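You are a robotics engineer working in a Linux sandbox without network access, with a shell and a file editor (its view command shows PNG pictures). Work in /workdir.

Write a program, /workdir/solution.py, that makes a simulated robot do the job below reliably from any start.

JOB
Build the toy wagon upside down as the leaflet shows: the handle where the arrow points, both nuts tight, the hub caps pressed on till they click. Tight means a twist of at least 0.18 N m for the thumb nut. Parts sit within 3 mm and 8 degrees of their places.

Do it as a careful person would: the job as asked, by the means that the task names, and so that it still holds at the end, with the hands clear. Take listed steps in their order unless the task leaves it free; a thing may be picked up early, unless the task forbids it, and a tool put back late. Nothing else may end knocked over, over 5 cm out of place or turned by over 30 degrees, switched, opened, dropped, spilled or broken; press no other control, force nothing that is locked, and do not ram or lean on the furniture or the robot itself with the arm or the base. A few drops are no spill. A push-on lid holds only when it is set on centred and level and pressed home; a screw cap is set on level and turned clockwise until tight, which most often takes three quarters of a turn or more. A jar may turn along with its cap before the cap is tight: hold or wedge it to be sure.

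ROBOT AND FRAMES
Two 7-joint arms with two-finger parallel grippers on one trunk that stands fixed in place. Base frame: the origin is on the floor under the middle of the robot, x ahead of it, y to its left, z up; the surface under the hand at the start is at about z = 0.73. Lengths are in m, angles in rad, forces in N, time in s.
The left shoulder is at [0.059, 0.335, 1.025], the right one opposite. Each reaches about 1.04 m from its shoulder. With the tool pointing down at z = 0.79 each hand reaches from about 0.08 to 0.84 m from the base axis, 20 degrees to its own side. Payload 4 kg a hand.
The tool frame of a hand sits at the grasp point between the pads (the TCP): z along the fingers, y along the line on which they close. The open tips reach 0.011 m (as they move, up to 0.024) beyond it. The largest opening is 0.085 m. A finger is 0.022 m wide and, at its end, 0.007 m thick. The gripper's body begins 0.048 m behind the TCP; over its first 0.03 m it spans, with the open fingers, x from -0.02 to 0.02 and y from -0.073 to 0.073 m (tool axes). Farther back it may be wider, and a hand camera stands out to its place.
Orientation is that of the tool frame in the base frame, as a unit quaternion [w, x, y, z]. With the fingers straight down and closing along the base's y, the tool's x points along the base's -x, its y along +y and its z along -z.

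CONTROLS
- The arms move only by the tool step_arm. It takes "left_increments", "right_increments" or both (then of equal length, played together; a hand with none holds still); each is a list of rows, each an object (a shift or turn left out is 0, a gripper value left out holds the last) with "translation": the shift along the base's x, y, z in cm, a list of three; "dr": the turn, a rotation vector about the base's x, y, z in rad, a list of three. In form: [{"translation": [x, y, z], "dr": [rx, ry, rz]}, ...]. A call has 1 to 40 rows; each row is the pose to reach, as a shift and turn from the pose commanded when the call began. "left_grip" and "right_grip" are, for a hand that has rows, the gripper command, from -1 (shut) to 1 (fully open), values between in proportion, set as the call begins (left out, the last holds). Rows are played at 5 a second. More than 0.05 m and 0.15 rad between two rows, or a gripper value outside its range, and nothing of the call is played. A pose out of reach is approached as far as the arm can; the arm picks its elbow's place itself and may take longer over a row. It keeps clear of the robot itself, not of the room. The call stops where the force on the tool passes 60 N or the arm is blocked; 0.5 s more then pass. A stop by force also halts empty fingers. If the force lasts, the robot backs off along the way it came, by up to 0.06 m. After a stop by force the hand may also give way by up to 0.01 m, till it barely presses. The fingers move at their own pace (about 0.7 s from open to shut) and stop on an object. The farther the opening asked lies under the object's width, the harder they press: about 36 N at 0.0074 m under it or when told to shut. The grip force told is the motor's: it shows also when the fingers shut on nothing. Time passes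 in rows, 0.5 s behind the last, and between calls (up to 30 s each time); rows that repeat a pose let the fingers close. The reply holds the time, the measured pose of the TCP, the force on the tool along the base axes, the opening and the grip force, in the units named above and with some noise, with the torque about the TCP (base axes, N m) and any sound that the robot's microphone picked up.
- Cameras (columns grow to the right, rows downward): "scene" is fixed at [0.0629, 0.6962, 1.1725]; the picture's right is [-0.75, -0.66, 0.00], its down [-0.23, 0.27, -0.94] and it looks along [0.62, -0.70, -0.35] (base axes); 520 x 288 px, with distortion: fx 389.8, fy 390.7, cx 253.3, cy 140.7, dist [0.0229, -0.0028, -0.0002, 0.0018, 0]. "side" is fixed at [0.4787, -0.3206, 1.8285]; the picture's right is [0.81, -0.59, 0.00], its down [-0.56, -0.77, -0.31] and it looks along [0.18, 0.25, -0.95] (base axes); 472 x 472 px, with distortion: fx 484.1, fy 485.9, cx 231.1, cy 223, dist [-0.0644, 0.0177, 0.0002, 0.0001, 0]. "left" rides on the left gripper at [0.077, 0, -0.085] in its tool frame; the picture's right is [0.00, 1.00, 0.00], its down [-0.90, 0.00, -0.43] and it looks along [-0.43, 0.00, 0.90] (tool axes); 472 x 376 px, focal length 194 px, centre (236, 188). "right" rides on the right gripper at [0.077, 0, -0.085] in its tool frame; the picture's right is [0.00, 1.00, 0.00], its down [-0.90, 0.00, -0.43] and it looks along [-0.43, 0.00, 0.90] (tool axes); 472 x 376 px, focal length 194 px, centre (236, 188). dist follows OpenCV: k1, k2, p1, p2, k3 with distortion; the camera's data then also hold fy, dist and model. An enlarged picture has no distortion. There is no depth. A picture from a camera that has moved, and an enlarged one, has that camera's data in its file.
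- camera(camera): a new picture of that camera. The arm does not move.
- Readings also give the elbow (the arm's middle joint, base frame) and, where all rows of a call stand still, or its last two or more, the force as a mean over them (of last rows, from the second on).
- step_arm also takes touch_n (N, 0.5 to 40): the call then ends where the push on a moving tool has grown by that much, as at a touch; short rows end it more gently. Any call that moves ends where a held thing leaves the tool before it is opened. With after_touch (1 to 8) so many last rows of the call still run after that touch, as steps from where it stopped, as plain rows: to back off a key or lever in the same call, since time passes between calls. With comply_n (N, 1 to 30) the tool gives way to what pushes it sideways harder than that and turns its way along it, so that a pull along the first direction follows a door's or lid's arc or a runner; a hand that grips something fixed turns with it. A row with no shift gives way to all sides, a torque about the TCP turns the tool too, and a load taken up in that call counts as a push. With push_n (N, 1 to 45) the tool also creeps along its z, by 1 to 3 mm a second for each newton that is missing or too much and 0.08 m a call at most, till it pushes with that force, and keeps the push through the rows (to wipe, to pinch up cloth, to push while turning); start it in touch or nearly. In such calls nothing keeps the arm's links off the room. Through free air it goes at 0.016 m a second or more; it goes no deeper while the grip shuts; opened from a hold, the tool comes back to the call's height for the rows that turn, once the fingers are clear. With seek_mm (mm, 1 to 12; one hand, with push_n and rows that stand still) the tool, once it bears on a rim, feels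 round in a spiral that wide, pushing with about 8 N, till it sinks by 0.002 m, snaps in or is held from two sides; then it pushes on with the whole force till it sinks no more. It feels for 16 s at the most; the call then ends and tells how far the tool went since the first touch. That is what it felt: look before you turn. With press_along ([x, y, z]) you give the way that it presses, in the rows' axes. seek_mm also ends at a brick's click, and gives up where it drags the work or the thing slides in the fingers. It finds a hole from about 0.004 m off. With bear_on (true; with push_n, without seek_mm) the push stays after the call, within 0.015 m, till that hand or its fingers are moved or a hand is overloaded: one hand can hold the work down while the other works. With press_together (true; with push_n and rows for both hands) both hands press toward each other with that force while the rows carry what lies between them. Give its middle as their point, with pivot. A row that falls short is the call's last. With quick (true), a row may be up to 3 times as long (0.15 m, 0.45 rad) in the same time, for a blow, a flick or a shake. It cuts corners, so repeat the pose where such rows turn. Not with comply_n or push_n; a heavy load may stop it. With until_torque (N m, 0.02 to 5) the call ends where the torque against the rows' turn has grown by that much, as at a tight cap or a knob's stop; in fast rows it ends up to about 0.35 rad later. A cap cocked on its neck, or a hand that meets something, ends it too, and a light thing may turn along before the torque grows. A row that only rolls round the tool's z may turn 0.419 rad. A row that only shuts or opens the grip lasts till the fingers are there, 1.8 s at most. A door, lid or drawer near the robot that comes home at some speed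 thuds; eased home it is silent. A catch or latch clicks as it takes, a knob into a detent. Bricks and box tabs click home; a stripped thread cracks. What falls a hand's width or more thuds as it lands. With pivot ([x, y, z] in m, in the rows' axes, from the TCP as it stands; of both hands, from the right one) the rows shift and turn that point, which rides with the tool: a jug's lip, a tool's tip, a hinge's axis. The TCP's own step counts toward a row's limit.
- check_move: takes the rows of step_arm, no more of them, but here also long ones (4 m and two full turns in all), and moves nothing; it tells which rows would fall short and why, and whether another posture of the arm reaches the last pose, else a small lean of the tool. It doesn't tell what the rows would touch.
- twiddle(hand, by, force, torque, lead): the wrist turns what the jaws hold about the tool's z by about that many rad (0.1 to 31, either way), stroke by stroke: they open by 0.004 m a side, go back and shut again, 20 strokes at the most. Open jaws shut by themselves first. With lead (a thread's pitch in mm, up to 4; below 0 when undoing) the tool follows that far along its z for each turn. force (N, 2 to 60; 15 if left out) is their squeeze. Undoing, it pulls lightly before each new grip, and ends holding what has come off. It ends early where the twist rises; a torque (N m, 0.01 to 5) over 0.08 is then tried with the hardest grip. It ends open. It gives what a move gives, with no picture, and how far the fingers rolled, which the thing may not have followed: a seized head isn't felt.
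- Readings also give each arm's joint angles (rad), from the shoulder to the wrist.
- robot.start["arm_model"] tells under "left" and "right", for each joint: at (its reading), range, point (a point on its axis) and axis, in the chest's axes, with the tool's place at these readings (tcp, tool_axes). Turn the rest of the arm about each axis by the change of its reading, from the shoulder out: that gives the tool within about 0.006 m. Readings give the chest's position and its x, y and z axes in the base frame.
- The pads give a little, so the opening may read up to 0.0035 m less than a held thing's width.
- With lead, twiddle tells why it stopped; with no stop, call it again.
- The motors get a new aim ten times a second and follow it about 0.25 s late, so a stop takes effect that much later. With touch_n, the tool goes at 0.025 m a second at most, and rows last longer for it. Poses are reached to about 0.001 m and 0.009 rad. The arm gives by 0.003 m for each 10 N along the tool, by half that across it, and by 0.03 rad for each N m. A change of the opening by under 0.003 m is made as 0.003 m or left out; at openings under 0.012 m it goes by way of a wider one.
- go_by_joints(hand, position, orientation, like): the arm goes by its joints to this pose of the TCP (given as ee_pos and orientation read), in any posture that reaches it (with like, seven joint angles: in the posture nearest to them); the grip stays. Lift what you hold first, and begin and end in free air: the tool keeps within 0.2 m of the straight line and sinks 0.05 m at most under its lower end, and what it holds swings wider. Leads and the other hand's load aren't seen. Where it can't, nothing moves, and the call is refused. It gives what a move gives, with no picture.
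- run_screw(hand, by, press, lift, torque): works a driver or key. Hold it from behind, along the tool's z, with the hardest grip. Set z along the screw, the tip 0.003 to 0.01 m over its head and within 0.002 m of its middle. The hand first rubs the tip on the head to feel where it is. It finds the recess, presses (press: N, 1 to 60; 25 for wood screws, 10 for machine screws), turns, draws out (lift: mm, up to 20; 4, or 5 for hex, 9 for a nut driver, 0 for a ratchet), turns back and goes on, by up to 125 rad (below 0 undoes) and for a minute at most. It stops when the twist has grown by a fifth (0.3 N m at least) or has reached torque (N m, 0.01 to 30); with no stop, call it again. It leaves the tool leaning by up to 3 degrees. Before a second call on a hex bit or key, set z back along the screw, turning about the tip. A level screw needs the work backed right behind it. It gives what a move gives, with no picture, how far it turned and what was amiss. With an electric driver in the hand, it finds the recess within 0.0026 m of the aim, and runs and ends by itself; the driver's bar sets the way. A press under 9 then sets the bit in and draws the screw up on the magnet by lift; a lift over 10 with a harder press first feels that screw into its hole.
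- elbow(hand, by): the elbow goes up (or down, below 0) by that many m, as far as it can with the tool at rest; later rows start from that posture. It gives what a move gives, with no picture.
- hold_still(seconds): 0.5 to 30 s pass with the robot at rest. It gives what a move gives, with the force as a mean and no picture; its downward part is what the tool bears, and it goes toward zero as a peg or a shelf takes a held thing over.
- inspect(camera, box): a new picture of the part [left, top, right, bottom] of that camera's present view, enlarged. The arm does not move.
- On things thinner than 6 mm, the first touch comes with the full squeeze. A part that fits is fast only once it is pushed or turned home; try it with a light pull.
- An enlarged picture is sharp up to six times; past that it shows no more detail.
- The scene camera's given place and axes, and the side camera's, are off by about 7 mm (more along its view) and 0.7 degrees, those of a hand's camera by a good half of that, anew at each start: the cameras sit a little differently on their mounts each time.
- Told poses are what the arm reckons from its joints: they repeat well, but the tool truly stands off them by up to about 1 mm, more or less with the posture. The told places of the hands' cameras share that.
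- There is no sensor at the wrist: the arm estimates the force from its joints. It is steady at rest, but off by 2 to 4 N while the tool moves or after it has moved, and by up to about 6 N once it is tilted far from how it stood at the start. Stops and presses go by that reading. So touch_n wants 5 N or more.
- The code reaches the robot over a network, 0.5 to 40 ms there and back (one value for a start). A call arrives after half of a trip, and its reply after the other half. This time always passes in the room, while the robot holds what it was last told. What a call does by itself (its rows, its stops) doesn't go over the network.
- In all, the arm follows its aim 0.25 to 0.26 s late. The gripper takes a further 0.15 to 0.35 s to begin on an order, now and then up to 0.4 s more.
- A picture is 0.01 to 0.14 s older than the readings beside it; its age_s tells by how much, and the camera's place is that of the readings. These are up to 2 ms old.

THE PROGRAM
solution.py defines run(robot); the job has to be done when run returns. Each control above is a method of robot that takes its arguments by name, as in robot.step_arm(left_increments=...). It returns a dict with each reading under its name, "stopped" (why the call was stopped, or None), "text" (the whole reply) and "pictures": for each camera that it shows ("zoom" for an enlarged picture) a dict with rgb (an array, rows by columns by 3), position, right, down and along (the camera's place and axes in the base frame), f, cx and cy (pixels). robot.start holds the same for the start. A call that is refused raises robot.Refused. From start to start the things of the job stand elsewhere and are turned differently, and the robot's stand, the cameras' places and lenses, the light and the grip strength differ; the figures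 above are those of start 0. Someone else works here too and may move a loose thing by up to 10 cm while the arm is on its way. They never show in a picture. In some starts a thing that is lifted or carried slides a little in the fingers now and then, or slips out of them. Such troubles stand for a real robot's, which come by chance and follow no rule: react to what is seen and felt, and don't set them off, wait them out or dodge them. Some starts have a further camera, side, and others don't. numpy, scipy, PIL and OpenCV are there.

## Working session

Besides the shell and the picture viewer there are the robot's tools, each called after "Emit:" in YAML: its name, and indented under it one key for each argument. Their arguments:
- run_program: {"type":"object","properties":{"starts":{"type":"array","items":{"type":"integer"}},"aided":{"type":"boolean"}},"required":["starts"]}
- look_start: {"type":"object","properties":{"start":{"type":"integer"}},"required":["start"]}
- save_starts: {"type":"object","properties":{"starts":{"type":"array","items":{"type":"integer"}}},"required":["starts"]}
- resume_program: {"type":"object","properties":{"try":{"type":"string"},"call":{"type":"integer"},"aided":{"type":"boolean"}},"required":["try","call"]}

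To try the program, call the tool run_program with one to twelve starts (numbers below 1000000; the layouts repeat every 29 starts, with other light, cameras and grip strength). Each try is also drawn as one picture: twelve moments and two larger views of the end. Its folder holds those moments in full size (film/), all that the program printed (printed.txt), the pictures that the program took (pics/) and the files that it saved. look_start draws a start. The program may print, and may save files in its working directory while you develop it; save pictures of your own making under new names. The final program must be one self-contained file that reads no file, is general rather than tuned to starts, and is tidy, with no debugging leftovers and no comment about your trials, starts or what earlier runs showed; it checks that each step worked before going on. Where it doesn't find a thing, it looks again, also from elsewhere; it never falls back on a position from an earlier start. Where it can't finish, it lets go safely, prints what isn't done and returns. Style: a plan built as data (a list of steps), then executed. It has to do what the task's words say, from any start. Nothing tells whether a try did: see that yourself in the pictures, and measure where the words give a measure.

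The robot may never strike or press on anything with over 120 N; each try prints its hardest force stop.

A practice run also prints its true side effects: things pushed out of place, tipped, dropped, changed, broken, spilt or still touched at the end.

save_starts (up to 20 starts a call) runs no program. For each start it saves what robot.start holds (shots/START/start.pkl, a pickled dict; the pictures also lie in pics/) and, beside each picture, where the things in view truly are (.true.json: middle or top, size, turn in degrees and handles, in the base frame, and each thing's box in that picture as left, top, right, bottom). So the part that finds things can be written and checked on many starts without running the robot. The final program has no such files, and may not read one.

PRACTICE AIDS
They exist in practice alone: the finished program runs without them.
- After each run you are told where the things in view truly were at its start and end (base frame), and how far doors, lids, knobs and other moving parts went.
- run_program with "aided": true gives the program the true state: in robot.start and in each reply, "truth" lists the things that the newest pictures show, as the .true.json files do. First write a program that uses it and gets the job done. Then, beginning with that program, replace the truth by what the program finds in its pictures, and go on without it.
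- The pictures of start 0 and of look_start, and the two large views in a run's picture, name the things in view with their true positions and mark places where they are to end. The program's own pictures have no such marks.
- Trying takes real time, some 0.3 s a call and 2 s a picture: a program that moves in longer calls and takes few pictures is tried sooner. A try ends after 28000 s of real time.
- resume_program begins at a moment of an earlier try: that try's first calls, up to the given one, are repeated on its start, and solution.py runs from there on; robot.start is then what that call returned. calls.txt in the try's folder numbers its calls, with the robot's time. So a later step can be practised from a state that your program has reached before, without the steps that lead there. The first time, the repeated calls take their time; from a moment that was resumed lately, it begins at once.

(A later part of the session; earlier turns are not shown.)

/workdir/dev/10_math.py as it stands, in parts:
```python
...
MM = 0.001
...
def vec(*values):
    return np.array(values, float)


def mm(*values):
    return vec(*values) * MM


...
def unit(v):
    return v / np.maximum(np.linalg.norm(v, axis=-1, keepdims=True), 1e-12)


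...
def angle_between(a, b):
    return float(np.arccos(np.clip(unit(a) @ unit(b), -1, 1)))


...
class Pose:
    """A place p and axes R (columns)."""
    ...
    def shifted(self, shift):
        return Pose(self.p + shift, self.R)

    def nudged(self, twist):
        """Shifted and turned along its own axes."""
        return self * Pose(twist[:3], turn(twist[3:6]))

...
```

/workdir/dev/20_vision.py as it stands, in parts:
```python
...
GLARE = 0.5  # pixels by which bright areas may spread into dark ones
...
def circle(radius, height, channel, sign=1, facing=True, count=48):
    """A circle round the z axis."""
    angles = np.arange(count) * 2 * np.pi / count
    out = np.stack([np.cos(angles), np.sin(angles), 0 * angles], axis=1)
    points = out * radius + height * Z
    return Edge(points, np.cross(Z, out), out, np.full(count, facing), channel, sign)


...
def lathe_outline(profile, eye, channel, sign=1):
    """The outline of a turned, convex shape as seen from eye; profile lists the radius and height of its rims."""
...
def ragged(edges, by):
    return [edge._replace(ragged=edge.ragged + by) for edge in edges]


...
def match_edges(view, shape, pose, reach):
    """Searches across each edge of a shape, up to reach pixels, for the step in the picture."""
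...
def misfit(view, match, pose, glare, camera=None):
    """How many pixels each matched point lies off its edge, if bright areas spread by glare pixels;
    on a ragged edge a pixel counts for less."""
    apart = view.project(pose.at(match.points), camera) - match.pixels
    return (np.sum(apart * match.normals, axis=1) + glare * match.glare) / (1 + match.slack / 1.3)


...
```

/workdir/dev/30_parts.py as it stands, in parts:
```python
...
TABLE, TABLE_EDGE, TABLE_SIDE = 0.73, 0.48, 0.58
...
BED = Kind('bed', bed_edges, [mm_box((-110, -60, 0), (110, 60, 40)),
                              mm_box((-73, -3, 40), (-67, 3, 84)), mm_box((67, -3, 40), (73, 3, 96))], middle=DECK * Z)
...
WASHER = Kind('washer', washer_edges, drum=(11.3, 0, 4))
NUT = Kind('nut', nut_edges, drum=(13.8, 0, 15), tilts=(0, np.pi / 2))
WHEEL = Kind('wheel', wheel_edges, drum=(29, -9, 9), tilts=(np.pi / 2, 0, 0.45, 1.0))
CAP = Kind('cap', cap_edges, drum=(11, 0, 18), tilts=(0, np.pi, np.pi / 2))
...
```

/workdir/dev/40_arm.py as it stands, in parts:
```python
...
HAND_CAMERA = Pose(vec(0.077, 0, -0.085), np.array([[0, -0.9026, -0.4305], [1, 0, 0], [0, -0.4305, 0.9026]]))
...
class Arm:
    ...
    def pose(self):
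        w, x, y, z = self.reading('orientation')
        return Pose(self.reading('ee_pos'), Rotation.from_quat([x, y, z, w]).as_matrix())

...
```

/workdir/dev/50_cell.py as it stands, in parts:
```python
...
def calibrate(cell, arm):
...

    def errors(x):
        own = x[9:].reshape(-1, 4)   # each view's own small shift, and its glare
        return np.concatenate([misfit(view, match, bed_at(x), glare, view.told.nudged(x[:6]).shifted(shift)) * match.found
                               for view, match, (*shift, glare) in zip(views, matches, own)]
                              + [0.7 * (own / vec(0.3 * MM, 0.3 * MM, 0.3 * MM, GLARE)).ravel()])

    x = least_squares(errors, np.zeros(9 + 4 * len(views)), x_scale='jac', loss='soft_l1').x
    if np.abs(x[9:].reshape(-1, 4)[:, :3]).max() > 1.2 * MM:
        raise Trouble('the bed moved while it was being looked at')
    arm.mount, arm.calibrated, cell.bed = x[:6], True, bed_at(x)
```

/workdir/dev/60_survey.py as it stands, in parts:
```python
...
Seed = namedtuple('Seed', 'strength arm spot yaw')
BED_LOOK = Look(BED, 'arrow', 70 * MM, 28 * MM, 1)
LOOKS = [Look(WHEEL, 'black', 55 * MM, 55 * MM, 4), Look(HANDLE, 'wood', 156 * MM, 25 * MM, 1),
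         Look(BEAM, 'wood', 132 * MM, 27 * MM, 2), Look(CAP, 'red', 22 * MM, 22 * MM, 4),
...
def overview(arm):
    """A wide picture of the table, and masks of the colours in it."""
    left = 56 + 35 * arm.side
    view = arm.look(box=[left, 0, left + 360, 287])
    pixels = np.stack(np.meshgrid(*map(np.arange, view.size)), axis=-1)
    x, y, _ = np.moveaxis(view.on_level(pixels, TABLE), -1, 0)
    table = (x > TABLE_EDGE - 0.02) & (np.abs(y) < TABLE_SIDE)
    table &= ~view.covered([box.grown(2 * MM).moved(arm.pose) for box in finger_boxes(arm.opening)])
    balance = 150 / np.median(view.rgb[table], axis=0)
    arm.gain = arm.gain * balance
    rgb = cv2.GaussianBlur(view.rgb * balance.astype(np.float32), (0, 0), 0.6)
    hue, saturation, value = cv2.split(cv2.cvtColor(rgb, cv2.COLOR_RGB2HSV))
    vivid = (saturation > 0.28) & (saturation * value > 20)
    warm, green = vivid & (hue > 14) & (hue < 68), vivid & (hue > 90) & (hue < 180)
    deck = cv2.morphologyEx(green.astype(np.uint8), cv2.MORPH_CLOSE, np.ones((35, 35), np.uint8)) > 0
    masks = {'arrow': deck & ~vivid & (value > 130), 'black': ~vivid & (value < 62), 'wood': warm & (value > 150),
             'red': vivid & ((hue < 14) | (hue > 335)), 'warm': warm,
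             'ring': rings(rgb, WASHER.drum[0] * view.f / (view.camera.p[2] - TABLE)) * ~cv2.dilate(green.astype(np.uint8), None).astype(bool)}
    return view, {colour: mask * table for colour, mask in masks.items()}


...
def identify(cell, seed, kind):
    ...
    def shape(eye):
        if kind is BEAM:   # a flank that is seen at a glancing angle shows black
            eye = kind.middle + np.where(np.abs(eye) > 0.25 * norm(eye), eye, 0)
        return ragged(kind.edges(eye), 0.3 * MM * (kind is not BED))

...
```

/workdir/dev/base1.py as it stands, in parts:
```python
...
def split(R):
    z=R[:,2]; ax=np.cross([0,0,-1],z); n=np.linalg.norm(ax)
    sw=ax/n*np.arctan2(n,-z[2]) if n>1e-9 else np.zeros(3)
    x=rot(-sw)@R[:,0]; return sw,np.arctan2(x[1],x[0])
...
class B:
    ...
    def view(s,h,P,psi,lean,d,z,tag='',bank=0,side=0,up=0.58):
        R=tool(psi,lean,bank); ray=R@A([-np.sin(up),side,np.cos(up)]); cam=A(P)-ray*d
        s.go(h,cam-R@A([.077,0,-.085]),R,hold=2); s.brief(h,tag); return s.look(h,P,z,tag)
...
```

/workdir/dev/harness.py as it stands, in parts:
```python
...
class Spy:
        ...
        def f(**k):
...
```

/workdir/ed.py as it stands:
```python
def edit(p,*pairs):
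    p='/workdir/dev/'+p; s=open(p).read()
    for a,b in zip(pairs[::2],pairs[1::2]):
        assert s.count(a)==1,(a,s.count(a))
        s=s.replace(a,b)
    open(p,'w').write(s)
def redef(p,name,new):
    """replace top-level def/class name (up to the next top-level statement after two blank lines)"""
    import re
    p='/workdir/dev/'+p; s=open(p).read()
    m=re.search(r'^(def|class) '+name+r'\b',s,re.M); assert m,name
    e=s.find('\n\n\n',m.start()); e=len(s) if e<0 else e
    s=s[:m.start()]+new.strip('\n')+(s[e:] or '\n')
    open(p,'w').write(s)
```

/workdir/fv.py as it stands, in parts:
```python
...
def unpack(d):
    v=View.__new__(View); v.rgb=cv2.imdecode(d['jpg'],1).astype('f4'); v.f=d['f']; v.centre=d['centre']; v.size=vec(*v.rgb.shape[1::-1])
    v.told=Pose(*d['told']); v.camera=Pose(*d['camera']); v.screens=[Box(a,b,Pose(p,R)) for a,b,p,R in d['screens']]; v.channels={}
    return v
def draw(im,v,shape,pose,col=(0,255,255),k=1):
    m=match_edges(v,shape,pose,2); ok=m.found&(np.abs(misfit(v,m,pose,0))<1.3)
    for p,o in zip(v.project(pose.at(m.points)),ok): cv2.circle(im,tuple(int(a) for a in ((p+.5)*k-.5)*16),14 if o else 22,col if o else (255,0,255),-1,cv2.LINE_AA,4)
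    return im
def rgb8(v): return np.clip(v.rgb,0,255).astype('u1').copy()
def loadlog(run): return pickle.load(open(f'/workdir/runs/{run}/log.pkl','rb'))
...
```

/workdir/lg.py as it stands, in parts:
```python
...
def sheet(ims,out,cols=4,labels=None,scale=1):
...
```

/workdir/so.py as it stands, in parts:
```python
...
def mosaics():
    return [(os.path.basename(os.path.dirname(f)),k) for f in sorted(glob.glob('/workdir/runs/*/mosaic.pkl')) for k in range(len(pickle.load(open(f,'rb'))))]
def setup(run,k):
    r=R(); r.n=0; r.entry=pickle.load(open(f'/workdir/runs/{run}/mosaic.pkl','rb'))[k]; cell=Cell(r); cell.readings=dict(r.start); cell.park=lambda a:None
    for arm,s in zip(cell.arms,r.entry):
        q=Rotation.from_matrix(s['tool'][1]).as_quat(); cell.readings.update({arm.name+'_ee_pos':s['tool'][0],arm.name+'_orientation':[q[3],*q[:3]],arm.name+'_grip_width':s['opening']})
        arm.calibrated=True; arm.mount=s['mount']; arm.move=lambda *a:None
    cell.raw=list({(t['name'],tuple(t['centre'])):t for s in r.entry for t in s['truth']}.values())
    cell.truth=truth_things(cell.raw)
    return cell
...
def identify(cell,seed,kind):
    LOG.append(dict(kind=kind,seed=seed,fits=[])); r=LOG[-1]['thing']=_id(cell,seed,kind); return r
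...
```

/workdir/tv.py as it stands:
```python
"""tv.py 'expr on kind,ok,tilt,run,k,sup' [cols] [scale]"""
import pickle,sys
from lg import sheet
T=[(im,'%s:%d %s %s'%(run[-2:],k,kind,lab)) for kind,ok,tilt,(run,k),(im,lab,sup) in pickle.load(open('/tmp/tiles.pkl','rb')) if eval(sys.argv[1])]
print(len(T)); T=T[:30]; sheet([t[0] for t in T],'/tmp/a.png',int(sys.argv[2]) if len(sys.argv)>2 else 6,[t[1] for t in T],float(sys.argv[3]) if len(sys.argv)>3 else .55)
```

View /tmp/a.png

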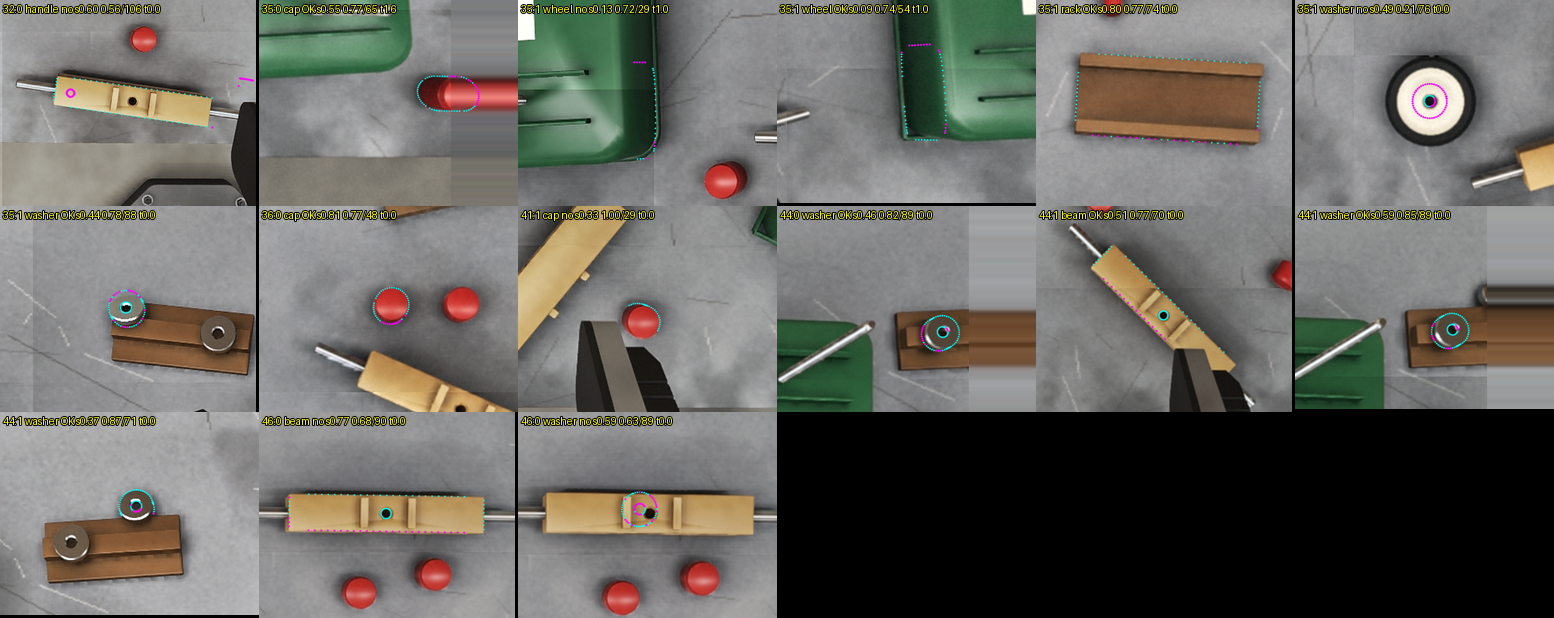

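```bash
cd /workdir && python - <<'EOF'
from ed import *
edit('60_survey.py',"'black': ~vivid & (value < 62)","'black': (saturation < 0.4) & (value < 62)","'black', 55 * MM, 55 * MM","'black', 62 * MM, 62 * MM",
"0.3 * MM * (kind is not BED))","(0.3 * MM + 0.006 * kind.radius) * (kind is not BED))")
edit('30_parts.py',"drum=(13.8, 0, 15), tilts=(0, np.pi / 2))","drum=(13.8, 0, 15))")
EOF
OMP_NUM_THREADS=1 python so.py | sort | sed 's/bed.*leaflet/../; s/ [a-z]* [0-2]\.[0-9]\b//g'; python tv.py "(not ok and sup>.5) or (ok and sup<.8)" >/dev/null
cat > /tmp/c1.py <<'EOF'
exec(open('/workdir/fv.py').read().split("if __name__")[0])
for run in ['023_start39']+[f.split('/')[1] for f in sorted(glob.glob('runs/022_*/log.pkl'))]:
  F=[f for f in loadlog(run)['fits'] if f['who']=='calibrate']
  for G in (F[:6],F[6:12]):
    if len(G)<5: continue
    views=[unpack(f['view']) for f in G]; matches=[match_edges(v,bed_edges,Pose(*f['pose']),3) for v,f in zip(views,G)]; bed=Pose(*G[0]['prior'])
    def bed_at(x): return bed.nudged(vec(x[6], x[7], 0, 0, 0, x[8]))
    def errors(x):
        own = x[9:].reshape(-1, 4)
        return np.concatenate([misfit(view, match, bed_at(x), glare, view.told.nudged(x[:6]).shifted(shift)) * match.found for view, match, (*shift, glare) in zip(views, matches, own)]+ [0.7 * (own / vec(0.3 * MM, 0.3 * MM, 0.3 * MM, GLARE)).ravel()])
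    x = least_squares(errors, np.zeros(9 + 4 * len(views)), x_scale='jac', loss='soft_l1').x
    print(run,np.abs(x[9:].reshape(-1,4)[:,:3]).max(1)*1000,[round(f['support'],2) for f in G],x[:3]*1000)
EOF
python /tmp/c1.py; for k in beam handle washer nut wheel cap; do echo $k $(cat runs/022_*/out.txt | grep "pick ${k}_edges" | awk '{print $5}' | sort | head -8); done
```

```text
023_start29 0 16s pics 24 MISSING {} ..[992  30] rack[726 271] rack[ 747 -252] stand[ 860 -247]
023_start32 0 17s pics 24 MISSING {} ..[968   0] rack[ 739 -215] rack[715 224] stand[ 840 -233]
023_start35 0 17s pics 22 MISSING {} ..[940 -30] rack[ 736 -249] rack[702 201] stand[ 820 -192]
023_start35 1 16s pics 22 MISSING {} ..[940 -30] t0/88 rack[703 201] rack[ 736 -248] stand[ 820 -192] t0/21
023_start36 0 18s pics 26 MISSING {} ..[968 -90] t90/0 rack[729 216] rack[ 723 -161] stand[ 811 -183]
023_start41 0 17s pics 24 MISSING {} ..[952  30] rack[716 292] rack[ 744 -256] stand[ 861 -199]
023_start41 1 16s pics 21 MISSING {'beam': 1, 'cap': 1} ..[952  30] rack[716 292] rack[ 745 -256] stand[ 861 -199]
023_start44 0 17s pics 23 MISSING {} ..[960 120] rack[728 248] rack[ 730 -185] stand[ 834 -178]
023_start44 1 16s pics 24 MISSING {} ..[960 120] rack[728 248] rack[ 730 -185] stand[ 833 -178] t0/170
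023_start46 0 15s pics 23 MISSING {} ..[920   0] rack[ 734 -206] rack[732 197] stand[ 828 -142]
023_start39 [0.23 0.39 0.51 1.36 0.32 0.19] [1.0, 0.89, 1.0, 1.0, 1.0, 1.0] [ 4.17  0.22 -4.73]
022_start31 [0.29 0.24 0.08 0.22 0.09 0.09] [1.0, 1.0, 0.97, 1.0, 1.0, 1.0] [1.11 3.35 6.61]
022_start31 [0.19 0.16 0.11 0.38 0.13 0.15] [1.0, 1.0, 0.99, 1.0, 1.0, 1.0] [-1.08  1.26  2.45]
022_start33 [0.14 0.28 0.17 0.26 0.13 0.33] [1.0, 1.0, 1.0, 0.93, 1.0, 1.0] [-0.45  3.55 -3.22]
022_start33 [0.11 0.03 0.08 0.07 0.08 0.16] [1.0, 1.0, 1.0, 1.0, 1.0, 1.0] [0.55 0.87 0.1 ]
022_start34 [0.34 0.62 0.47 0.17 0.11 0.32] [1.0, 0.95, 1.0, 0.94, 1.0, 1.0] [ 5.34  1.66 -7.09]
022_start34 [0.22 0.26 0.13 0.34 0.2  0.09] [1.0, 1.0, 1.0, 1.0, 1.0, 1.0] [ 1.74 -6.36 -1.  ]
022_start37 [0.21 0.26 0.16 0.21 0.09 0.07] [1.0, 1.0, 0.98, 1.0, 1.0, 1.0] [-2.77 -1.02 -1.86]
022_start37 [0.11 0.09 0.03 0.3  0.09 0.13] [1.0, 1.0, 1.0, 1.0, 1.0, 1.0] [-2.98  3.33  0.65]
022_start40 [0.21 0.09 0.16 0.09 0.15 0.05] [1.0, 1.0, 1.0, 1.0, 1.0, 1.0] [ 0.5  -0.79  5.76]
022_start40 [0.09 0.16 0.18 0.56 0.03 0.33] [1.0, 0.93, 1.0, 1.0, 1.0, 1.0] [-1.08 -0.43 -6.28]
022_start43 [0.44 0.2  0.26 0.48 0.26 0.12] [1.0, 0.99, 1.0, 1.0, 1.0, 1.0] [-1.4   2.71  0.59]
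022_start43 [0.13 0.09 0.23 0.15 0.23 0.16] [1.0, 0.96, 0.99, 0.95, 1.0, 1.0] [-5.62 -0.38 -0.4 ]
022_start47 [0.09 0.11 0.15 0.06 0.03 0.13] [1.0, 1.0, 1.0, 1.0, 1.0, 1.0] [3.18 1.83 2.46]
022_start47 [0.32 0.11 0.11 0.15 0.22 0.15] [1.0, 1.0, 0.94, 1.0, 1.0, 1.0] [ 0.14  2.78 -4.08]
022_start48 [0.09 0.07 0.23 0.2  0.13 0.12] [1.0, 1.0, 0.99, 1.0, 1.0, 1.0] [-1.81  0.78 -3.98]
022_start48 [0.14 0.29 0.2  0.08 0.16 0.06] [1.0, 1.0, 1.0, 1.0, 1.0, 1.0] [0.18 0.16 2.85]
beam 0.96 0.96 0.96 0.98 0.98 0.99 0.99 0.99
handle 0.00 0.28 0.86 0.95 0.95 0.95 0.97 0.98
washer 0.82 0.83 0.83 0.83 0.86 0.86 0.88 0.90
nut 0.65 0.65 0.68 0.68 0.68 0.68 0.69 0.72
wheel 0.83 0.85 0.85 0.86 0.87 0.87 0.88 0.89
cap 1.00 1.00 1.00 1.00 1.00 1.00 1.00 1.00
```

```bash
cd /workdir && sed -i 's/max() > 1.2 \* MM:/max() > 2.5 * MM:/' dev/50_cell.py && cat > /tmp/w6.py <<'EOF'
exec(open('/workdir/so.py').read().split("LOG=[]")[0])
def mk(ch,r=10.94):
    return lambda eye: ragged(lathe_outline(mm((r, 0), (r, 14.1), (10.05, 15.7), (5, 18)), eye, ch) + [circle(4.5 * MM, 0, 'red', -1, unit(eye)[2] < -0.2, count=24)], 0.1 * MM)
for who in ('pick','check_load'):
    out=[]
    for run in ('022_start43','022_start37','022_start47'):
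        for f in loadlog(run)['fits']:
            if f['shape']=='cap_edges' and f['who']==who and f['reach']!=.007:
                v=unpack(f['view']); a,b=[fit_shape([v],mk(c),Pose(*f['prior']),f['spread'],f['reach']) for c in (None,'red')]
                out.append([f['support'],a.support,b.support,*(1000*(a.pose.p-f['pose'][0])@v.camera.R),*(1000*(b.pose.p-f['pose'][0])@v.camera.R)])
    out=np.array(out); print(who,out.mean(0),'\n  min',out.min(0)[:3],'sd',out.std(0)[3:])
for ch in (None,'red'):
    CAP.edges=mk(ch); res=[]
    for run,k in mosaics():
        cell=setup(run,k); cell.bed=None
        for t in cell.raw:
            if t['name']=='hub cap':
                c=vec(*t['centre']); arm=cell.arms[int(c[1]<0)]; eye=(arm.pose*HAND_CAMERA).p; spot=c+(c-eye)*(c[2]-TABLE)/(eye[2]-c[2])
                S=[]; _f=fit_shape
                def fit_shape(*a): S.append(_f(*a)); return S[-1]
                th=identify(cell,Seed(0,arm,spot,0),CAP); fit_shape=_f
                right=[f.merit for f in S if abs(np.degrees(angle_between(f.pose.z,Z))-t['tilt'])<10]; wrong=[f.merit for f in S if f.merit not in right]
                res.append((round(t['tilt']),round(max(right)),round(max(wrong))))
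    print(ch,[r for r in res if r[0]>20 or r[1]-r[2]<12])
F=[f for run in ('022_start43','022_start37','022_start47') for f in loadlog(run)['fits'] if f['shape']=='nut_edges' and f['reach']!=.007]
sheet([draw(rgb8(v),v,nut_edges,Pose(*f['pose'])) for f in F[:8] for v in [unpack(f['view'])]],'/tmp/a.png',4,['%s %.2f'%(f['who'],f['support']) for f in F[:8]],.83)
EOF
python /tmp/w6.py
```

```text
pick [ 1.    1.    1.   -0.   -0.    0.    0.   -0.02  0.04] 
  min [1. 1. 1.] sd [0.   0.01 0.   0.01 0.01 0.03]
check_load [ 0.94  0.94  0.73 -0.    0.    0.08  0.    0.12  0.34] 
  min [0.73 0.73 0.44] sd [0.01 0.01 0.3  0.09 0.36 1.  ]
None [(0, 48, 39), (0, 43, 34), (0, 60, 50), (88, 50, 46), (89, 60, 4), (0, 30, 43), (0, 64, 56), (88, 64, -2), (0, 29, 30), (88, 65, 13), (88, 58, 30), (88, 64, 2), (0, 48, 37), (88, 59, 35), (88, 65, -8), (0, 48, 38)]
red [(0, 52, 42), (0, 26, 21), (0, 39, 32), (0, 49, 38), (88, 45, 14), (89, 60, -4), (0, 28, 27), (0, 54, 44), (0, 52, 42), (88, 64, 4), (0, 27, 27), (88, 65, 7), (88, 58, 30), (0, 52, 44), (88, 60, 14), (88, 59, -7), (88, 65, 8)]
```

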